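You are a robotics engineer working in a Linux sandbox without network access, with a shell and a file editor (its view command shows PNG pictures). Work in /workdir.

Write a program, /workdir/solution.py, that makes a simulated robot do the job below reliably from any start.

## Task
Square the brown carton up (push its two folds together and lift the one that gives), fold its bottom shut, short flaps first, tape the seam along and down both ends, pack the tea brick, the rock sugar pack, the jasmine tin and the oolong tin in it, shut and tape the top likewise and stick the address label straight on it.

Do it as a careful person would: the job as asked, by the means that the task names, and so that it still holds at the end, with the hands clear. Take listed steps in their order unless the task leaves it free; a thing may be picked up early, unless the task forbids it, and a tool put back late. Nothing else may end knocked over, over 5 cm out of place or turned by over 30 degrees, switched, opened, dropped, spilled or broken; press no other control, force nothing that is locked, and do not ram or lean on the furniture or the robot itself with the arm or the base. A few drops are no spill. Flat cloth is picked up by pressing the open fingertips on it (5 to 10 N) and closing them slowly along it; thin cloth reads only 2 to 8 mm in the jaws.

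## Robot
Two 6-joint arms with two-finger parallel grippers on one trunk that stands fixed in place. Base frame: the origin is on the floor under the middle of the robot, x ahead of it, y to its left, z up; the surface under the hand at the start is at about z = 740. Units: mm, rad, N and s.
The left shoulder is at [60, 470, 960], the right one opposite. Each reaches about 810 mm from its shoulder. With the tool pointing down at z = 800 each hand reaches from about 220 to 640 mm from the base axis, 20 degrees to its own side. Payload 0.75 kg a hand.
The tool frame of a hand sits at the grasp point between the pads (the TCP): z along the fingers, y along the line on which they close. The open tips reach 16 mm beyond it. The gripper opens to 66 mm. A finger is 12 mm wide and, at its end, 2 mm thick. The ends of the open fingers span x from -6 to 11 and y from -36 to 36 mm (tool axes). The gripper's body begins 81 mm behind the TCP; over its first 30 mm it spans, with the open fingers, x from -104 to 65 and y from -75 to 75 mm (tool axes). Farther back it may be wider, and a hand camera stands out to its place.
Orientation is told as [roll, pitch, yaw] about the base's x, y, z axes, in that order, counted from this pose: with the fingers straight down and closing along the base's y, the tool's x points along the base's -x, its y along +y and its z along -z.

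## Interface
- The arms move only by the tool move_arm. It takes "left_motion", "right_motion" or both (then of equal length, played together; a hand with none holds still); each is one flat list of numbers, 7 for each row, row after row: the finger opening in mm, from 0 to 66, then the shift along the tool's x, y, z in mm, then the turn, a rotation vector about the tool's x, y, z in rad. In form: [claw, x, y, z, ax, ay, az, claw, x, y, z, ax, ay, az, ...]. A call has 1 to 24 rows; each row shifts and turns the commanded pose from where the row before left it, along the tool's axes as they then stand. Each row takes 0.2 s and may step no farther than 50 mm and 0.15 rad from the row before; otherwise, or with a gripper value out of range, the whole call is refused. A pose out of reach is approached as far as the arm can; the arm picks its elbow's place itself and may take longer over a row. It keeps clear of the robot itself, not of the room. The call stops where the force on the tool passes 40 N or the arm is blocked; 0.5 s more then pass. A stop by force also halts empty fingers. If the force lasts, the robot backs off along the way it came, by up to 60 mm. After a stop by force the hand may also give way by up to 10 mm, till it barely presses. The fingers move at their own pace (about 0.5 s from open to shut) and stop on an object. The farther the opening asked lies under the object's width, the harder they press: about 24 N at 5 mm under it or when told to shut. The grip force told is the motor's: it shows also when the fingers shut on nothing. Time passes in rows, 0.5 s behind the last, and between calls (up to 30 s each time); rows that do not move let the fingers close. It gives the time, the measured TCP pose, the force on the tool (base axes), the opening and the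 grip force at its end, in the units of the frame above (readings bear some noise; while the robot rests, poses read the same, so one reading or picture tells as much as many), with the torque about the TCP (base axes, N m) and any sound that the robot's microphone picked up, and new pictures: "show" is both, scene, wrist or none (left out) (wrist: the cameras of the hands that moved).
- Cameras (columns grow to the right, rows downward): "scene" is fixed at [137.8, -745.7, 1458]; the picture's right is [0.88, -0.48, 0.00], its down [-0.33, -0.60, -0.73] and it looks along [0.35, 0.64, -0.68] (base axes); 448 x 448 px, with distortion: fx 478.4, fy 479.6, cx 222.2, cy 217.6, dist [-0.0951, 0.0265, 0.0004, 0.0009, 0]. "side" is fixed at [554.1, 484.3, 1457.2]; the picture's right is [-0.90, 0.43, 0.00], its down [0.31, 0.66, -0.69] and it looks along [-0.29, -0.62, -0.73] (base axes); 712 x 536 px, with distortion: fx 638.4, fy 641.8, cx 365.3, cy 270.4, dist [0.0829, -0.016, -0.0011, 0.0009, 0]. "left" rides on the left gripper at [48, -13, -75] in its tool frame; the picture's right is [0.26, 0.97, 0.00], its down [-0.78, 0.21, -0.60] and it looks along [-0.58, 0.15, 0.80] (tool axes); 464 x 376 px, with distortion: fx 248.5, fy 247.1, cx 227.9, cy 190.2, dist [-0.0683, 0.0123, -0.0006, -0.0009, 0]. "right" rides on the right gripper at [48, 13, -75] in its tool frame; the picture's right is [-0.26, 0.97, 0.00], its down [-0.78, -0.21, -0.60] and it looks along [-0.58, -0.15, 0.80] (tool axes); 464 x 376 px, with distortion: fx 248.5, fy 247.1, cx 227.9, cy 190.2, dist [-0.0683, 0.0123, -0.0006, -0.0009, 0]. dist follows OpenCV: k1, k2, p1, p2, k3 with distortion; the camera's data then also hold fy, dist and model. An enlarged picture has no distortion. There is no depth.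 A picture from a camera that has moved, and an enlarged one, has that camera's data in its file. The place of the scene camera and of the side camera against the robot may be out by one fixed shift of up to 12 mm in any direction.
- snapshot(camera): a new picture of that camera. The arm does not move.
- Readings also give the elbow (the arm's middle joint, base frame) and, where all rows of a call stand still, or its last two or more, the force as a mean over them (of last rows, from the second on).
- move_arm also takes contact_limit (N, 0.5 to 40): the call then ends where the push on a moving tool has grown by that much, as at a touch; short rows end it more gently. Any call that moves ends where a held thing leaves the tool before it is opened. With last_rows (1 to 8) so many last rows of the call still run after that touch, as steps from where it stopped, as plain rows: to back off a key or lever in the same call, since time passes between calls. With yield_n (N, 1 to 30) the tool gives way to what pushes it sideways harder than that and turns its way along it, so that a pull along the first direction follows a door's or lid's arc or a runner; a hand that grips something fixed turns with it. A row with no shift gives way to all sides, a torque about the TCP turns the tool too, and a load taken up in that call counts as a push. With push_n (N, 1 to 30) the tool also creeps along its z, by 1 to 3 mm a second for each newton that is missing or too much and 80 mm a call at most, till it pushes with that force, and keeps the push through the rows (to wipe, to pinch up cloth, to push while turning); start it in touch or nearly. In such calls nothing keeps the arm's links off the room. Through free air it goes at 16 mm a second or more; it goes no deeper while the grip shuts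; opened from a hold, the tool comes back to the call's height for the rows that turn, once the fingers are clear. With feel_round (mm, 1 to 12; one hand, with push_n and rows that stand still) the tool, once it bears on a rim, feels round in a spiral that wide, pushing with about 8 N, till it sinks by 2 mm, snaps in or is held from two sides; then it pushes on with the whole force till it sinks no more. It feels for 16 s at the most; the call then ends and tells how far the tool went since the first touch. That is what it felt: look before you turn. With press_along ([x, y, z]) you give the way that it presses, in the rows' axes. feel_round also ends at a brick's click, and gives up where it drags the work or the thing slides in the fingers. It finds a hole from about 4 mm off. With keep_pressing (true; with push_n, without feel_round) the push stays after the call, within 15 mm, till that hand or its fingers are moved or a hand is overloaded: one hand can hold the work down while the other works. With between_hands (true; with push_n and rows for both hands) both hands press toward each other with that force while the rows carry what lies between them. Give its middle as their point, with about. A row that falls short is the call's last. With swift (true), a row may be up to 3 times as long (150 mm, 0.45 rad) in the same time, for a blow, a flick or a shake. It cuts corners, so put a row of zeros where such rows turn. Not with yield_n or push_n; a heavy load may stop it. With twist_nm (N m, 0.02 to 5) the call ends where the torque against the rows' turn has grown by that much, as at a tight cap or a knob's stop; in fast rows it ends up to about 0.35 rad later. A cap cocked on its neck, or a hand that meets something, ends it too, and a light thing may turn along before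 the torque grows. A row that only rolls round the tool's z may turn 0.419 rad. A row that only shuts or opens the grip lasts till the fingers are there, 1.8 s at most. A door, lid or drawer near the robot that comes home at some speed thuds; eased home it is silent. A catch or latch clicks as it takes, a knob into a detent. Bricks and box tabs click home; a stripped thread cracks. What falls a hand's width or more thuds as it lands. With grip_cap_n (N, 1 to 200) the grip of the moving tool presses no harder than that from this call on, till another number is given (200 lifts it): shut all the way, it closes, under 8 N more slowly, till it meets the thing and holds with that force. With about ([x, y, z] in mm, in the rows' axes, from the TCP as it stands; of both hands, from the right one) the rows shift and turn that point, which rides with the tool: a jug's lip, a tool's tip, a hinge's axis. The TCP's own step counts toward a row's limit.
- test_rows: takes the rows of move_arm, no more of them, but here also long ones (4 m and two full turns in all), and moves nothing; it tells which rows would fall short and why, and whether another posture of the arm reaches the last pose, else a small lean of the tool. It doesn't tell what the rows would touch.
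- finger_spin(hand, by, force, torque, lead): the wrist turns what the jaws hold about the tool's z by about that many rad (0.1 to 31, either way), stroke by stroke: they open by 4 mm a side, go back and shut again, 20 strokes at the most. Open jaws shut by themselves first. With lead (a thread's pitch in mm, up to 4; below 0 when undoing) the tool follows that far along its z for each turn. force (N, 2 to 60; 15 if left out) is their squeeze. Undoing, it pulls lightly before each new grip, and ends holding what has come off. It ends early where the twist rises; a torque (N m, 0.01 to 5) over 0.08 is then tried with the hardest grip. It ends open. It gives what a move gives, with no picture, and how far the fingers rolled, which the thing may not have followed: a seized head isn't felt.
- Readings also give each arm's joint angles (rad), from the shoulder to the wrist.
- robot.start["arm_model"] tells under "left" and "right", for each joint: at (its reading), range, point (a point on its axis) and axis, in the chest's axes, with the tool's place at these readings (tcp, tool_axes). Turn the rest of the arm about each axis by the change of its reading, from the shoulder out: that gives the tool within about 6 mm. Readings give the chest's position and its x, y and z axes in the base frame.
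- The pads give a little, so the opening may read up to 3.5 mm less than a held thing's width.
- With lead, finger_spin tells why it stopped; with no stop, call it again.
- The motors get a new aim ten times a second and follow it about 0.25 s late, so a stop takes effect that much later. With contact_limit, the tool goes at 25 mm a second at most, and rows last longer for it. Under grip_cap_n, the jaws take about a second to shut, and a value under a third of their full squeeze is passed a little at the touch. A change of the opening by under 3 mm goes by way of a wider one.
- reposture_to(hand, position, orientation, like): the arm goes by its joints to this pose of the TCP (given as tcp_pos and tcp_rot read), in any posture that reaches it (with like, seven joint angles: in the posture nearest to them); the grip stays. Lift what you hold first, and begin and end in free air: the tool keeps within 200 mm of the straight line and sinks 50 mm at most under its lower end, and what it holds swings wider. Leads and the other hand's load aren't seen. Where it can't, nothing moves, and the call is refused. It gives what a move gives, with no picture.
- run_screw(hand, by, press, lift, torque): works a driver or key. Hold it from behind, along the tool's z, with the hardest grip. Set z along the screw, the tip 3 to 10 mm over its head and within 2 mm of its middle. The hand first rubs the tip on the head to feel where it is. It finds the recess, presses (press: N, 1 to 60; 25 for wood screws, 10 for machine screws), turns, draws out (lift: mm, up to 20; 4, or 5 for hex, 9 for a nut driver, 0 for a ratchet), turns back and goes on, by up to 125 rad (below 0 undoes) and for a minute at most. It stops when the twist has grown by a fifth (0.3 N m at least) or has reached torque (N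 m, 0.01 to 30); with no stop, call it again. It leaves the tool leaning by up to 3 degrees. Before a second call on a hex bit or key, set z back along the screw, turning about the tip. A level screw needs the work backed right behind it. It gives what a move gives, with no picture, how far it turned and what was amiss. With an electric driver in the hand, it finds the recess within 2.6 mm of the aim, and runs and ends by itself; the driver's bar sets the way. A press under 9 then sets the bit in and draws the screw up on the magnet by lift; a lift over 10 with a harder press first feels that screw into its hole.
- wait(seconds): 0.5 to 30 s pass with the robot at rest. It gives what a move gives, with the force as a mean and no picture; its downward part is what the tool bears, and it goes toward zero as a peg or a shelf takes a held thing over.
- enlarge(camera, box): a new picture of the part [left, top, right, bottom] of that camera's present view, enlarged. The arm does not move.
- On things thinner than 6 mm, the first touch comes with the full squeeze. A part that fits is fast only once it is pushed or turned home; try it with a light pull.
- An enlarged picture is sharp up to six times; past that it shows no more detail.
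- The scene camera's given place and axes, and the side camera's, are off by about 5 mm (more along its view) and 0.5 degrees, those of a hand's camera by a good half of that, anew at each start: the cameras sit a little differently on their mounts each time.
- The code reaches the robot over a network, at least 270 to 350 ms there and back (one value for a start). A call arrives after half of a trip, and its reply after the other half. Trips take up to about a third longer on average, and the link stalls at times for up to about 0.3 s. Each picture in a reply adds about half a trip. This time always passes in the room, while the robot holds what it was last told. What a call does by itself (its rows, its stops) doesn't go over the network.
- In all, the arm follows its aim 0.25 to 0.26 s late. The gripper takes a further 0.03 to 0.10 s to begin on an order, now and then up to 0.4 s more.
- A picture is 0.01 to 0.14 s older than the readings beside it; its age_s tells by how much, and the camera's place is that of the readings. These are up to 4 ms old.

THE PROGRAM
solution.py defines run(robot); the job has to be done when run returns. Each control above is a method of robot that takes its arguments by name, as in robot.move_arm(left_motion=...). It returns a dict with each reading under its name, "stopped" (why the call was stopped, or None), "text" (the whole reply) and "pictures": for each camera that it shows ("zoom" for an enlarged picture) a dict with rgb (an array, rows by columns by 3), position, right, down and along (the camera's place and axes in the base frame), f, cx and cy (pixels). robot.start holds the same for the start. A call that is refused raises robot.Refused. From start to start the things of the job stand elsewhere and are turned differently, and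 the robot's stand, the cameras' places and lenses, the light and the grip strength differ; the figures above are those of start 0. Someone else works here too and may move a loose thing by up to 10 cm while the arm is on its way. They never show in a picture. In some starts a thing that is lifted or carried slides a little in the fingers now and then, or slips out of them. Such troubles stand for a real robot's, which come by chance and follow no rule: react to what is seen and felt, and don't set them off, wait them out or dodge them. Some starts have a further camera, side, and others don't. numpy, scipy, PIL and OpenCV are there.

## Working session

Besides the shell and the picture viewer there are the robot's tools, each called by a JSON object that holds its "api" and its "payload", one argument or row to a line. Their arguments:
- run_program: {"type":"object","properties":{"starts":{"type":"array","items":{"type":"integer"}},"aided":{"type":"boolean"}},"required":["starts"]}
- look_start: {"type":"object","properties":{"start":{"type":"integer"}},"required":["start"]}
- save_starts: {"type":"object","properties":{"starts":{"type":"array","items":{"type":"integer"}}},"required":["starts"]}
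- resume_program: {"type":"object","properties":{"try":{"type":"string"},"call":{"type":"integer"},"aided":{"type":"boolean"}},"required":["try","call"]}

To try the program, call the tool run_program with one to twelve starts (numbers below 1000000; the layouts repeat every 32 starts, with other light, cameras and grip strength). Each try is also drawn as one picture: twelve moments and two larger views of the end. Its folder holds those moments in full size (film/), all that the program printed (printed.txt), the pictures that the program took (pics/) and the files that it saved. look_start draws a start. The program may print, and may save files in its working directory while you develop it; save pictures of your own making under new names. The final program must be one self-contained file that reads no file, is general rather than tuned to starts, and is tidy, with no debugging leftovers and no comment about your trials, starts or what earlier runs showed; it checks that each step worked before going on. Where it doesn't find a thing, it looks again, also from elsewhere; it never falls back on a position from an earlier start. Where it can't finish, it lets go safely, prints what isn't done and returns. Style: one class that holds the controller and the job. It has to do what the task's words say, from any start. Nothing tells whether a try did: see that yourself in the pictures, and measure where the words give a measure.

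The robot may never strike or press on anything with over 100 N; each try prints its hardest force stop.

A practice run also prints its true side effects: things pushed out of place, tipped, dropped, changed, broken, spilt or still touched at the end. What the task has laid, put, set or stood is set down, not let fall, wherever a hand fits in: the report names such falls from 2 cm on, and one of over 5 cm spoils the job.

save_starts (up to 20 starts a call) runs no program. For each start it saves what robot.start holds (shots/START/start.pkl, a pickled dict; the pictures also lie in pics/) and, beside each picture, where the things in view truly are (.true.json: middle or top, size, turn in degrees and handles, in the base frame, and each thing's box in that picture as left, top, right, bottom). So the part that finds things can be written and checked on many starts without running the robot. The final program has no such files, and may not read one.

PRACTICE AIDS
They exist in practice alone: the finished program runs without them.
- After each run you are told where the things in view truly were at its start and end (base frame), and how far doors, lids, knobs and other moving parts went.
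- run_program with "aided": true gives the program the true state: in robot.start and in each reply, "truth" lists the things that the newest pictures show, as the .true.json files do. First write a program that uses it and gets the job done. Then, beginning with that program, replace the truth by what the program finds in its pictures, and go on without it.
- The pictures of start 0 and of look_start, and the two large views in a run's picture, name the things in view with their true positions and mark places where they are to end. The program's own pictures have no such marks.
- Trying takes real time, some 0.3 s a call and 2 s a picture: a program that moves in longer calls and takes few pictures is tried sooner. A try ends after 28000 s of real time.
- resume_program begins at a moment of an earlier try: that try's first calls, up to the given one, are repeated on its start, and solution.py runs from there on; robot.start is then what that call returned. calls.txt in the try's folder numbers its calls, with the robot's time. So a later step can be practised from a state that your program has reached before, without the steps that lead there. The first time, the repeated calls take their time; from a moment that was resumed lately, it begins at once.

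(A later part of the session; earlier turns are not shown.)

```bash
cd /workdir; ls; ls src; wc -l src/*; cat build.sh
```

```text
build.sh
dev
pics
runs
shots
solution.py
src
start0
tmp
a_base.py
b_vision.py
c_control.py
d_square.py
e_shut.py
f_tape.py
g_turn.py
h_pack.py
z_dev.py
  235 src/a_base.py
  352 src/b_vision.py
  478 src/c_control.py
  178 src/d_square.py
   83 src/e_shut.py
  150 src/f_tape.py
   28 src/g_turn.py
  157 src/h_pack.py
  105 src/z_dev.py
 1766 total
#!/bin/bash
# build.sh [tail.py] : with a tail builds the dev version
cd /workdir
if [ -n "$1" ]; then cat src/[a-x]_*.py src/z_dev.py "$1" > solution.py; else cat src/[a-y]_*.py > solution.py; fi
python3 -c "import ast;ast.parse(open('solution.py').read())"
```

```bash
cd /workdir; cat src/a_base.py src/b_vision.py
```

```text
"""Makes up a carton, packs it, tapes it and labels it with two arms.

The cameras and the arms are first calibrated against each other on the flat carton. Every later step fits a model of
the thing that it handles to new pictures, acts, and checks the outcome. Lengths are in mm, joint angles in rad and
all other angles in degrees.
"""
from itertools import product
from types import SimpleNamespace

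import cv2
import numpy as np
from scipy.optimize import least_squares
from scipy.sparse.csgraph import dijkstra
from scipy.spatial.distance import cdist
from scipy.spatial.transform import Rotation

X, Y, Z = np.eye(3)
TABLE = 740.0
HANDS = ('left', 'right')
OTHER = {'left': 'right', 'right': 'left'}


class Trouble(Exception):
    """A step did not go as it should."""


# ---------------------------------------------------------------------------------------------------------- geometry

def unit(v):
    return np.asarray(v, float) / np.linalg.norm(v)


def sin(degrees):
    return np.sin(np.radians(degrees))


def cos(degrees):
    return np.cos(np.radians(degrees))


def heading(degrees):
    return np.array([cos(degrees), sin(degrees), 0.0])


def bearing(v):
    return np.degrees(np.arctan2(v[1], v[0]))


def wrap(angle, period=360.0):
    return (angle + period / 2) % period - period / 2


def rotation(vector):
    return Rotation.from_rotvec(vector).as_matrix()


def rotation_vector(matrix):
    return Rotation.from_matrix(matrix).as_rotvec()


def turn(axis, degrees):
    return rotation(unit(axis) * np.radians(degrees))


def spin(axis, radians):
    """Rotation matrices about the coordinate axis with that index, for an array of angles."""
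    i, j = (axis + 1) % 3, (axis + 2) % 3
    m = np.zeros(np.shape(radians) + (3, 3))
    m[..., axis, axis] = 1
    m[..., i, i] = m[..., j, j] = np.cos(radians)
    m[..., j, i] = np.sin(radians)
    m[..., i, j] = -m[..., j, i]
    return m


def frame(z, x):
    """Axes with that z, and an x as near to the given one as can be."""
    z = unit(z)
    x = unit(x - z * np.dot(x, z))
    return np.column_stack([x, np.cross(z, x), z])


def lean(azimuth, tilt, roll=0.0):
    """Tool axes: the fingers point down, tilted toward the azimuth; without a roll they close level."""
    ahead = heading(azimuth)
    return frame(ahead * sin(tilt) - Z * cos(tilt), -ahead * cos(tilt) - Z * sin(tilt)) @ turn(Z, roll)


def by_tip(point, axes, tip=None):
    """The tool pose that puts a point of the hand (the shut fingertips if none is named) at that place."""
    return point - axes @ (TIP if tip is None else tip), axes


def shifted(pose, by):
    return pose[0] + by, pose[1]


def backed(pose, distance):
    return shifted(pose, -pose[1][:, 2] * distance)


def grid(low, high, counts=(2, 2, 2)):
    lines = [np.linspace(a, b, n) for a, b, n in zip(low, high, counts)]
    return np.stack(np.meshgrid(*lines, indexing='ij'), -1).reshape(-1, len(lines))


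def drum(x, y, radius, low, high):
    return np.array([heading(a) * radius + [x, y, z] for a in range(0, 360, 18) for z in (low, high)])


def placed(points, place):
    """Points of a thing that stands on the table at (x, y, yaw)."""
    return points @ spin(2, np.radians(place[2])).T + [place[0], place[1], TABLE]


def swept(points, places):
    """Those points for each of many places."""
    axes = np.swapaxes(spin(2, np.radians(places[:, 2])), 1, 2)
    return points @ axes + np.c_[places[:, :2], np.full(len(places), TABLE)][:, None]


def block(place, low, high):
    """An obstacle: the box between two corners, given in the axes of a thing at that place."""
    low, high = np.array(low, float), np.array(high, float)
    return placed((low + high) / 2, place), turn(Z, place[2]), (high - low) / 2


def distance_to(box, points):
    centre, axes, half = box
    out = np.abs((points - centre) @ axes) - half
    return np.linalg.norm(np.maximum(out, 0), axis=-1) + np.minimum(out.max(-1), 0)


# ---------------------------------------------------------------------------------------------------------- the arms

SHOULDER = {'left': np.array([60.0, 470.0, 960.0]), 'right': np.array([60.0, -470.0, 960.0])}
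MIRROR = {'left': np.array([-1.0, 1, 1, -1, 1, -1]), 'right': np.ones(6)}
UPPER_ARM, FOREARM, HAND_LENGTH, ELBOW_OFFSET = 305.85, 300.0, 199.74, 0.196
JOINT_LOW = np.array([-3.054, -1.815, 0.035, -3.054, -1.833, -3.054])
JOINT_HIGH = np.array([3.054, 1.222, 3.107, 3.054, 2.199, 3.054])
ROBOT_BODY = [block((0, 0, 0), (-200, -650, -300), (168, 650, 93))] + [
    block((60, y, 0), (-75, -75, 90), (75, 75, 240)) for y in (-470, 470)]
JOINT_LEVER = np.array([480.0, 450, 380, 170, 220, 110])        # about how far a joint swings the hand, in mm per rad
STIFFNESS = np.array([78.0, 240, 170, 80, 150, 14])             # of the joints, in N m per rad
FRICTION = np.radians([[0.28, 0.07, 0.33, 0.19, 0.18, 0.4], [0, 1.1, 0.66, 3.2, 0.3, 0]])   # as lag: plain, and by load
SAG = np.radians([0, 2.03, 1.36, 5.8, 2.2, 0])                  # by load
WIDE, START_SAG = 66.0, 9.5
TIP_EDGE = np.array([8.0, 0, 16])                               # of the fingertips, on the camera's side
FLAT_PLACE = np.array([390.0, -250, -84])
WORK_PLACES = [((400, -170, 110), (370, -250), (430, -150)),    # for the bottom and the top: the best, and its bounds
               ((400, -205, 110), (390, -225), (420, -175))]
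DOWN, TIP = np.diag([-1.0, 1, -1]), np.array([2.5, 0, 16])
EMPTY = SimpleNamespace(name=None, points=np.zeros((0, 3)), tip=TIP, middle=TIP, weight=0.0)    # a hand's load
PARKED = {'left': np.array([0.72, -0.11, 1.63, 0.33, 1.12, -1.22]),
          'right': np.array([-0.17, -0.59, 2.1, 0.54, 1.53, -1.25])}
HAND_CAMERA = {hand: (np.array([48.0, 13 * side, -75]), np.array([-0.29, -0.08 * side, 0.95]))
               for hand, side in (('left', -1), ('right', 1))}  # its place, and a ray that passes ahead of the fingers
ARM_SPREAD = np.r_[np.radians([1, 0.6, 0.5, 3, 3, 3]), [10] * 3, [3] * 3, np.radians([0.4] * 3)]
FIXED_SPREAD = np.r_[np.zeros(9), [9] * 3, np.radians([0.6] * 3)]


def forward(hand, joints):
    """TCP, tool axes, elbow and wrist, for one set of joint angles or an array of them."""
    q = np.moveaxis(joints * MIRROR[hand], -1, 0)
    waist = spin(2, q[0])
    elbow = SHOULDER[hand] + (waist @ spin(1, q[1] + ELBOW_OFFSET))[..., 2] * UPPER_ARM
    forearm = waist @ spin(1, q[1] + q[2])
    wrist = elbow + forearm[..., 2] * FOREARM
    axes = forearm @ spin(2, q[3]) @ spin(1, q[4]) @ spin(2, q[5])
    return wrist + axes[..., 2] * HAND_LENGTH, axes, elbow, wrist


def inverse(hand, position, axes, flipped=False):
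    """Joint angles for tool poses, with the elbow up, and how much reach is left."""
    to_wrist = position - axes[..., 2] * HAND_LENGTH - SHOULDER[hand]
    span = np.linalg.norm(to_wrist, axis=-1)
    d = np.minimum(span, UPPER_ARM + FOREARM - 0.05)
    slope = np.arccos(to_wrist[..., 2] / span)
    waist = np.arctan2(to_wrist[..., 1], to_wrist[..., 0])
    shoulder = slope - np.arccos((UPPER_ARM ** 2 + d * d - FOREARM ** 2) / (2 * UPPER_ARM * d)) - ELBOW_OFFSET
    pitch = slope + np.arccos((FOREARM ** 2 + d * d - UPPER_ARM ** 2) / (2 * FOREARM * d))
    m = np.swapaxes(spin(2, waist) @ spin(1, pitch), -1, -2) @ axes
    s = -1 if flipped else 1
    wrist = (np.arctan2(s * m[..., 1, 2], s * m[..., 0, 2]), s * np.arccos(np.clip(m[..., 2, 2], -1, 1)),
             np.arctan2(s * m[..., 2, 1], -s * m[..., 2, 0]))
    return np.stack([waist, shoulder, pitch - shoulder, *wrist], -1) * MIRROR[hand], UPPER_ARM + FOREARM - span


def hand_points(gap):
    """Points on the fingers, the slide, the two cameras and the motor, in tool axes."""
    fingers = [grid((-3 - 24 * t, gap / 2, 16 - 62 * t), (8 + 11 * t, gap / 2 + 2 + 24 * t, 16 - 62 * t), (2, 2, 1))
               * [1, side, 1] for t in (0, 0.3, 0.65, 1) for side in (-1, 1)]
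    return np.vstack(fingers + [grid((-20, -75, -98), (20, 75, -72), (2, 5, 2)),
                                grid((-108, -21, -133), (-65, 21, -93)),
                                grid((62, -24, -92), (62, 24, -72), (1, 2, 2)),
                                grid((-40, -25, -165), (20, 25, -125))])


def arm_spheres(hand, joints, points):
    """Centres and radii that stand for an arm with those points on its tool."""
    tcp, axes, elbow, wrist = forward(hand, joints)
    links = [wrist + axes[..., 2] * 35] + [wrist + (elbow - wrist) * t for t in (0, 0.2, 0.4, 0.6, 0.8, 1)]
    centres = np.concatenate([tcp[..., None, :] + points @ np.swapaxes(axes, -1, -2), np.stack(links, -2)], -2)
    return centres, np.r_[np.zeros(len(points)), np.full(len(links), 36.0)]


def to_limits(joints):
    return np.minimum(joints - JOINT_LOW, JOINT_HIGH - joints).min(-1)


def joint_room(joints):
    """How far the joints are from their limits and the wrist from standing straight."""
    return np.minimum(to_limits(joints) - 0.04, np.abs(joints[..., 4]) - 0.22)


def gravity_load(hand, joints):
    """A measure of the torque that each joint bears from the arm's own weight."""
    tcp, _, elbow, wrist = forward(hand, joints + np.vstack([np.zeros(6), np.eye(6) * 1e-4]))
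    height = (0.5 * tcp + 0.7 * wrist + 0.3 * elbow)[:, 2]
    return (height[1:] - height[0]) * 10


def rows_needed(hand, begin, end):
    positions, axes = forward(hand, np.linspace(begin, end, 13))[:2]
    shifts = np.linalg.norm(np.diff(positions, axis=0), axis=1)
    turns = np.linalg.norm(rotation_vector(np.swapaxes(axes[:-1], 1, 2) @ axes[1:]), axis=1)
    return int(12 * max(shifts.max() / 46, turns.max() / 0.14)) + 1


def spread_out(candidates, count):
    """That many postures that differ as much as can be, in an order with short ways between them."""
    chosen = [np.median(candidates, 0)]
    for _ in range(count):
        chosen.append(candidates[cdist(candidates * JOINT_LEVER, chosen * JOINT_LEVER).min(1).argmax()])
    return sorted(chosen[1:], key=lambda joints: joints[5])


# -------------------------------------------------------------------------------------------- shapes of the things
# A shape is a list of convex parts, each given by its corners.

HALF_LONG, HALF_WIDE, FLAP, BOARD = 111.5, 81.5, 80.0, 3.0      # the carton: to the middle of its walls; its card
HINGE_SHORT, HINGE_LONG = 47.0, 50.5                            # from the middle of the walls to the flaps' hinges
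GOODS = {'tea brick': (85, 52, 26), 'rock sugar pack': (75, 50, 36),
         'jasmine tin': (54, 54, 40), 'oolong tin': (54, 54, 40)}
SLOTS = {'tea brick': (37, -25, -41, 27), 'rock sugar pack': (-41, 28, 139, 30),    # in the carton: x, y, yaw, and the
         'jasmine tin': (-68, -35, -137, 38), 'oolong tin': (68, 35, 43, 38)}       # tilt at which the hand fits in
LABEL_HEIGHT, BOARD_LEAN = 75.0, 28.0
GUN_GRIP, GUN_NOSE, ON_GUN, ROLLER = np.array([55.0, 0, 25]), np.array([247.0, -33.5, 0]), np.diag([1.0, -1, -1]), 12.0
GUN_STAND = np.array([490.0, -575, TABLE])                      # where the gun's nose is when it is lifted


def flat_shape():
    """The flat carton; x runs from the fold that stays to the one that gives."""
    parts = []
    for x, z, half, hinge, slope in ((-80, 1.5, 110, HINGE_LONG, 0), (110, 4.75, 80, HINGE_SHORT, -2),
                                     (-110, 8, 80, HINGE_SHORT, -2), (80, 11, 110, HINGE_LONG, 0)):
        panels = [grid((-half, -hinge, -1.5), (half, hinge, 1.5))]
        panels += [grid((3.7 - half, side * hinge, -1.5), (half - 3.7, side * (hinge + FLAP), 1.5)) for side in (-1, 1)]
        parts += [panel @ turn(Y, slope).T + [x, 0, z] for panel in panels]
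    return parts


def tube_shape(upper, lower, shear=0.0):
    """The squared carton about the middle of its walls, with x along its length and z up its walls.

    The flaps' angles run from 0 (open) to 90 (shut), in the order +x, -x, +y, -y.
    """
    parts = []
    for k, (out, reach, half, hinge) in enumerate(((X, HALF_LONG, 80, HINGE_SHORT), (-X, HALF_LONG, 80, HINGE_SHORT),
                                                   (Y, HALF_WIDE, 110, HINGE_LONG), (-Y, HALF_WIDE, 110, HINGE_LONG))):
        along = np.cross(Z, out)
        parts.append(grid((-1.5, -half, -hinge), (1.5, half, hinge)) @ [out, along, Z] + out * reach)
        for up, angle in ((Z, upper[k]), (-Z, lower[k])):
            axes = [out * cos(angle) + up * sin(angle), along, up * cos(angle) - out * sin(angle)]
            parts.append(grid((-1.5, 3.7 - half, 0), (1.5, half - 3.7, FLAP)) @ axes + out * reach + up * hinge)
    return [part @ [X, X * sin(shear) + Y * cos(shear), Z] for part in parts]


def ring(half_x, half_y, z):
    return np.array([p for p in grid((-1, -1, 0), (1, 1, 0), (5, 5, 1)) if abs(p).max() == 1]) * (half_x, half_y, 0) + Z * z


def is_round(name):
    return GOODS[name][0] == GOODS[name][1]


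def goods_model(name):
    length, width, height = GOODS[name]
    low, high = (-length / 2, -width / 2, 0), (length / 2, width / 2, height)
    tin = is_round(name)
    points = (drum(0, 0, 19, height * 0.6, height)[::3] if tin else
              grid((9 - length / 2, 9 - width / 2, height), (length / 2 - 9, width / 2 - 9, height), (4, 3, 1)))
    return SimpleNamespace(parts=[drum(0, 0, width / 2, 0, height) if tin else grid(low, high)], boxes=[(low, high)],
                           colour=name, points=points, around=None, yaws=[0] if tin else range(0, 180, 20),
                           inside='coloured', outside=('table', 'dark'), tip=np.zeros(3), middle=Z * height / 2,
                           weight=length * width * height * (4e-6 if tin else 9e-6))


def alike(name, place):
    """The places in which one of the goods looks as it does in this one."""
    return place + Z * np.arange(0, 360, 20 if is_round(name) else 180)[:, None]


def gripping(name, place, tilt, roll=0):
    """Tool poses for one of the goods at that place: coming up to it, on it, and lifting it."""
    pose = placed(Z * (GOODS[name][2] - 4), place), lean(place[2], tilt, roll)
    return [backed(pose, 70), backed(pose, 38), pose, shifted(pose, Z * 32), shifted(pose, Z * 65)]


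def gun_axes(angle):
    """The hanging tape gun in the carton's axes; its nose points down at 180 and toward -x at 90."""
    return np.column_stack([Z * cos(angle) - X * sin(angle), Z * sin(angle) + X * cos(angle), Y])


def board_face(up, across):
    return [[u * sin(BOARD_LEAN), a, u * cos(BOARD_LEAN)] for u in up for a in across]


# What the things look like. The gun's x runs from the middle of its handle to its nose, the label's from its free
# end to the feeder, and the instruction board's from the middle of its foot to its back.
MODELS = {
    'tape gun': SimpleNamespace(
        parts=[drum(130, 26, 54, 5, 53), grid((-60, -10, 15), (70, 10, 43))],
        boxes=[((-60, -11, 0), (76, 11, 44)), ((76, -30, 0), (186, 81, 58)), ((186, -46, 0), (248, 0, 56))],
        colour='red', points=np.vstack([grid((-50, 0, 38), (60, 0, 38), (8, 1, 1)), drum(130, 26, 25, 53, 53)[::5]]),
        around=None, yaws=range(0, 360, 15), inside='coloured', outside=('table',),
        tip=np.array([235.0, -33.5, 29]), middle=np.array([115.0, 10, 26]), weight=4.0),
    'board': SimpleNamespace(
        parts=[np.array(board_face((0, 297), (-210, 210)))],
        boxes=[((k * 35 - 3, -215, 0), (170, 215, k * 66 + 66)) for k in range(4)],
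        colour='white', points=np.array(board_face((14, 100, 190), (-195, -100, 0, 100, 195))),
        around=np.array(board_face([12], (-232, 232)) + [[-20, y, 0] for y in (-180, -60, 60, 180)]),
        yaws=range(-45, 50, 9), inside='white', outside=('table',)),
    'label': SimpleNamespace(
        parts=[grid((-50, -35, LABEL_HEIGHT), (50, 35, LABEL_HEIGHT + 0.2))],
        boxes=[((-28, -60, 0), (93, 60, 76)), ((-50, -35, 68), (0, 35, 76))],
        colour='white', points=ring(43, 28, LABEL_HEIGHT), around=ring(63, 48, LABEL_HEIGHT), yaws=range(-90, 90, 15),
        inside='white', outside=('table', 'dark')),
    **{name: goods_model(name) for name in GOODS}}
REGIONS = {'tape gun': ((200, -760), (600, -300)), 'board': ((520, -600), (840, 100)), 'goods': ((200, -400), (720, 440))}


# ------------------------------------------------------------------------------------------------------------ pictures

PLAIN_TINT = (-0.2, 0.0, 90.0)


def chroma(rgb):
    """Warmth, greenness and brightness of each pixel."""
    r, g, b = np.moveaxis(np.log(cv2.GaussianBlur(rgb, (0, 0), 0.8).astype(np.float32) + 2), -1, 0)
    return r - b, g - (r + b) / 2, np.exp((r + g + b) / 3)


def project(view, points, pose=None):
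    position, axes = pose or view.pose
    local = (points - position) @ axes
    depth = np.maximum(local[..., 2], 5)
    x, y = local[..., 0] / depth, local[..., 1] / depth
    k1, k2, p1, p2 = view.distortion[:4]
    r2 = np.minimum(x * x + y * y, 2.5)
    radial = 1 + k1 * r2 + k2 * r2 * r2
    bent = x * radial + 2 * p1 * x * y + p2 * (r2 + 2 * x * x), y * radial + p1 * (r2 + 2 * y * y) + 2 * p2 * x * y
    return np.stack(bent, -1) * view.focal + view.centre


def sample(image, pixels):
    """The image's values at those pixels; zero outside of it."""
    flat = pixels.reshape(-1, 2).astype(np.float32)
    padded = np.pad(flat, ((0, -len(flat) % 1024), (0, 0))).reshape(-1, 1024, 2)
    values = cv2.remap(image.astype(np.float32, copy=False), padded, None, cv2.INTER_LINEAR)
    return values.reshape(-1, *image.shape[2:])[:len(flat)].reshape(pixels.shape[:-1] + image.shape[2:])


def make_view(picture):
    distortion = picture.get('dist')
    axes = np.column_stack([picture['right'], picture['down'], picture['along']])
    told = np.array(picture['position'], float), Rotation.from_matrix(axes).as_matrix()
    return SimpleNamespace(rgb=picture['rgb'], told=told, pose=told, size=np.array(picture['rgb'].shape[1::-1]),
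                           distortion=np.zeros(4) if distortion is None else distortion,
                           focal=np.array([picture['f'], picture.get('fy') or picture['f']]),
                           centre=np.array([picture['cx'], picture['cy']]) - 0.5)


def table_tint(view):
    """The table's chroma in this picture: that of the coolest part of what lies where the table is."""
    pixels = project(view, grid((290, -700, TABLE), (600, 400, TABLE), (40, 90, 1)))
    values = sample(np.dstack(chroma(view.rgb)), pixels[((pixels > 0) & (pixels < view.size - 1)).all(1)])
    if len(values) < 200:
        return None
    values = values[values[:, 2] >= np.percentile(values[:, 2], 40)]
    return np.median(values[values[:, 0] <= np.percentile(values[:, 0], 35)], 0)


def colour_masks(rgb, tint):
    """Which pixels may belong to what, judged by their colour against the table's."""
    warm, green, light = chroma(rgb)
    warm, green, light = warm - tint[0], green - tint[1], light / tint[2]
    table = (warm < 0.1) & (np.abs(green) < 0.09) & (light > 0.3)
    grey = (np.abs(warm - 0.25) < 0.17) & (np.abs(green) < 0.09)
    pink = (warm > 0.3) & (green < -0.11)
    return {'table': table,
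            'coloured': ~table & ~grey & (light > 0.15),
            'dark': grey & (light < 0.8),
            'white': grey & (light > 1.1),
            'card': (warm > 0.62) & (warm < 1.12) & (np.abs(green - 0.06) < 0.09) & (light > 0.25),
            'red': (warm > 0.7) & (green < -0.2),
            'pink': pink,
            'not pink': ~pink,
            'tea brick': (warm > 0.44) & (warm < 0.7) & (np.abs(green - 0.04) < 0.07) & (light > 0.95),
            'rock sugar pack': (warm > 1.15) & (green > -0.12),
            'jasmine tin': (green > 0.2) & (warm < 0.65),
            'oolong tin': (green < -0.15) & (warm < 0.85)}


def outline(view, parts):
    """Points on a shape's silhouette, as weights of its corners, with their pixels and outward normals."""
    corners = np.vstack(parts)
    local = (corners - view.pose[0]) @ view.pose[1]
    if local[:, 2].min() < 15:
        return np.zeros((0, len(corners))), np.zeros((0, 2)), np.zeros((0, 2))
    plain = (local[:, :2] / local[:, 2:] * view.focal).astype(np.float32)
    covered = np.zeros(view.size[::-1], np.uint8)
    weights, pixels, normals, first = [], [], [], 0
    for part in parts:
        hull = first + cv2.convexHull(plain[first:first + len(part)], returnPoints=False).ravel()
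        ahead = np.roll(hull, -1)
        lengths = np.linalg.norm(plain[ahead] - plain[hull], axis=1)
        counts = np.clip(lengths / 5, 1, 40).astype(int)
        side = np.repeat(np.arange(len(hull)), counts)
        t = np.concatenate([(np.arange(n) + 0.5) / n for n in counts])[:, None]
        begin, end = np.eye(len(corners))[hull[side]], np.eye(len(corners))[ahead[side]]
        mix = begin * (1 - t) + end * t
        here = project(view, mix @ corners)
        tangent = project(view, (mix + 0.01 * (end - begin)) @ corners) - here
        rim = np.clip(np.vstack([here, project(view, part)]), -3000, 3000)
        cv2.fillConvexPoly(covered, cv2.convexHull((rim * 8).astype(np.int32)), 1, shift=3)
        keep = lengths[side] > (3 if len(part) > 8 else 9)
        weights.append(mix[keep])
        pixels.append(here[keep])
        normals.append((tangent[:, ::-1] * [1, -1] / (np.linalg.norm(tangent, axis=1)[:, None] + 1e-9))[keep])
        first += len(part)
    weights, pixels, normals = np.vstack(weights), np.vstack(pixels), np.vstack(normals)
    if not len(pixels):
        return weights, pixels, normals
    free = ((pixels > 3) & (pixels < view.size - 4)).all(1)
    for step in (1.8, 5):
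        free &= sample(covered, pixels + normals * step) < 0.3
    return weights[free], pixels[free], normals[free]


def find_edges(view, pixels, normals, reach, inside, outside):
    """Seeks along each normal for a step from the inside colour to an outside one: where found, and at what pixel."""
    if not len(pixels):
        return np.zeros(0, bool), pixels
    steps = np.arange(-2 * int(reach) - 11, 2 * int(reach) + 12) / 2
    line = pixels[:, None] + normals[:, None] * steps[:, None]
    colour = sample(view.rgb, line)
    within, beyond = sample(view.masks[inside], line), sample(sum(view.masks[name] for name in outside), line)
    middle = np.arange(11, len(steps) - 11)

    def mean(values, low, high):
        return np.mean([values[:, middle + k] for k in range(low, high)], 0)

    contrast = mean(colour, -3, 0) - mean(colour, 1, 4)
    axis = np.array([1, 0, -1]) if inside == 'card' else None
    strength = np.linalg.norm(contrast, axis=2) if axis is None else contrast @ axis
    strength *= (mean(within, -9, -2) > 0.6) & (mean(beyond, 4, 11) > 0.55)
    best = (strength * (1 - 0.3 * (steps[middle] / (reach + 1)) ** 2)).argmax(1)
    rows = np.arange(len(pixels))
    near = middle[best][:, None] + np.arange(-4, 5)
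    slope = colour[rows[:, None], near - 1] - colour[rows[:, None], near + 1]
    weight = np.maximum((slope * (contrast[rows, best][:, None] if axis is None else axis)).sum(2), 0) ** 2 + 1e-9
    return strength[rows, best] > 4, pixels + normals * ((weight * steps[near]).sum(1) / weight.sum(1))[:, None]


def match(view, parts, reach, inside='card', outside=('table',)):
    """The edges in a picture that answer a shape's silhouette, sought that many mm to either side."""
    weights, pixels, normals = outline(view, parts)
    scale = view.focal[0] / np.linalg.norm(np.vstack(parts).mean(0) - view.pose[0])
    found, edges = find_edges(view, pixels, normals, np.clip(reach * scale, 2, 30), inside, outside)
    return SimpleNamespace(view=view, weights=weights[found], edges=edges[found], normals=normals[found], scale=scale,
                           sought=len(pixels))


def misses(edges, corners, pose=None):
    """By how many mm the silhouette misses each edge."""
    return ((project(edges.view, edges.weights @ corners, pose) - edges.edges) * edges.normals).sum(1) / edges.scale


def fit(views, shape, guess, spread, reaches=(14, 7, 3), **colours):
    """Fits the numbers of a shape to its silhouettes: the numbers, and the share of the outline that agrees."""
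    guess, spread = np.array(guess, float), np.array(spread, float)
    change = np.zeros(len(guess))
    for reach in reaches:
        parts = shape(guess + change * spread)
        matches = [match(view, parts, reach, **colours) for view in views]

        def errors(c):
            corners = np.vstack(shape(guess + c * spread))
            return np.concatenate([misses(edges, corners) for edges in matches] + [c])

        result = least_squares(errors, change, loss='cauchy', f_scale=max(1.2, reach / 4), max_nfev=12)
        change = result.x
    agreeing = (np.abs(result.fun[:-len(guess)]) < 2.5).sum()
    return guess + change * spread, agreeing / max(1, sum(edges.sought for edges in matches))


def search(views, colour, points, places, around=None):
    """Of the places (x, y, yaw), the one where a thing's points show its colour best, and how well (up to 1).

    A point that shows the table counts against a place, and so does the colour at the points around the thing.
    """
    points, around = swept(points, places), None if around is None else swept(around, places)
    scores, seen = np.zeros(len(places)), np.full(len(places), 0.5)
    for view in views:
        own = cv2.blur(view.masks[colour].astype(np.float32), (3, 3))
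        middles = project(view, points.mean(1))
        here = ((middles > 0) & (middles < view.size)).all(1)
        if here.any():
            seen += here
            scores[here] += sample(own - view.masks['table'], project(view, points[here])).mean(1)
            if around is not None:
                scores[here] -= sample(own, project(view, around[here])).mean(1)
    best = (scores / np.sqrt(seen)).argmax()
    return places[best], scores[best] / seen[best]


def places_near(place, distance, angle, counts):
    return grid((-distance, -distance, -angle), (distance, distance, angle), counts) + place[:3]


def nudged(pose, change):
    return pose[0] + pose[1] @ change[:3], pose[1] @ rotation(change[3:])


def sight(view, parts):
    """Corrects the pose of a picture's camera, which may be several degrees out, by a carton at a known place."""
    corners, start = np.vstack(parts), view.pose
    weights, pixels, normals = (a[::2] for a in outline(view, parts))
    if len(pixels) < 20:
        return
    contrast = cv2.blur(view.masks['card'].astype(np.float32) - view.masks['table'], (5, 5))
    shifts, middle, best = grid((-60, -60), (60, 60), (31, 31))[:, None], pixels.mean(0), -np.inf
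    for angle in np.radians(np.arange(-9, 10, 3)):
        tried = (pixels - middle) @ spin(2, angle)[:2, :2] + middle + shifts
        score = (sample(contrast, tried - normals * 6) - sample(contrast, tried + normals * 6)).mean(1)
        if score.max() > best:
            best, found = score.max(), tried[score.argmax()]
    edges = SimpleNamespace(view=view, weights=weights, edges=found, normals=normals, scale=1.0)
    change = np.zeros(6)
    for reach, slack in ((18, 1), (9, 10), (5, 15), (3, 15)):
        spread = np.array([slack] * 3 + [0.1] * 3)
        change = spread * least_squares(lambda c: np.r_[misses(edges, corners, nudged(start, c * spread)), c],
                                        change / spread, loss='soft_l1', max_nfev=10).x
        view.pose = nudged(start, change)
        edges = match(view, parts, reach)


def find_flat(views, near=None):
    """The flat carton's place. Its two ends are told apart by the slots between the flaps of its upper layer."""
    points = grid((-175, -115, 8), (175, 115, 8), (9, 7, 1))
    around = np.array([p for p in grid((-212, -152, 0), (212, 152, 0), (11, 9, 1)) if max(abs(p[:2]) - (200, 140)) > 0])
    places = grid((280, -480, -180), (560, -40, -6), (15, 23, 30)) if near is None else places_near(near, 110, 40, [12] * 3)
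    place, score = search(views, 'card', points, places, around)
    place, agreeing = fit(views, lambda v: [placed(part, v) for part in flat_shape()], place, (20, 20, 6), (20, 9, 4))
    if score < 0.15 or agreeing < 0.1:
        raise Trouble('the flat carton is not in view')
    if near is not None:
        return place
    half = grid((-42, 60, 11), (-18, 120, 11), (17, 12, 1)).reshape(17, 12, 3)
    lines, darkness = np.stack([half, half * (1, -1, 1)], 1), []
    for turned in (0, 180):
        light = [sample(view.rgb[..., 0], project(view, placed(lines, place + (0, 0, turned)))) for view in views]
        light = np.median(light, -1) + 5
        darkness.append((1 - light.min(1) / np.median(light, 1)).sum())
    return place + (0, 0, 180 * np.argmax(darkness))


def find(views, name, places):
    """Seeks a thing at those places and fits its outline there: its place, or None if it does not show."""
    model = MODELS[name]
    place = search(views, model.colour, model.points, places, model.around)[0]
    finer = places_near(place, 12, 12, (7, 7, 7 if len(model.yaws) > 1 else 1))
    place, score = search(views, model.colour, model.points, finer, model.around)
    place, agreeing = fit(views, lambda v: [placed(part, v) for part in model.parts], place, (8, 8, 8), (8, 4, 2.5),
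                          inside=model.inside, outside=model.outside)
    return place if score > 0.2 and agreeing > 0.1 else None
```

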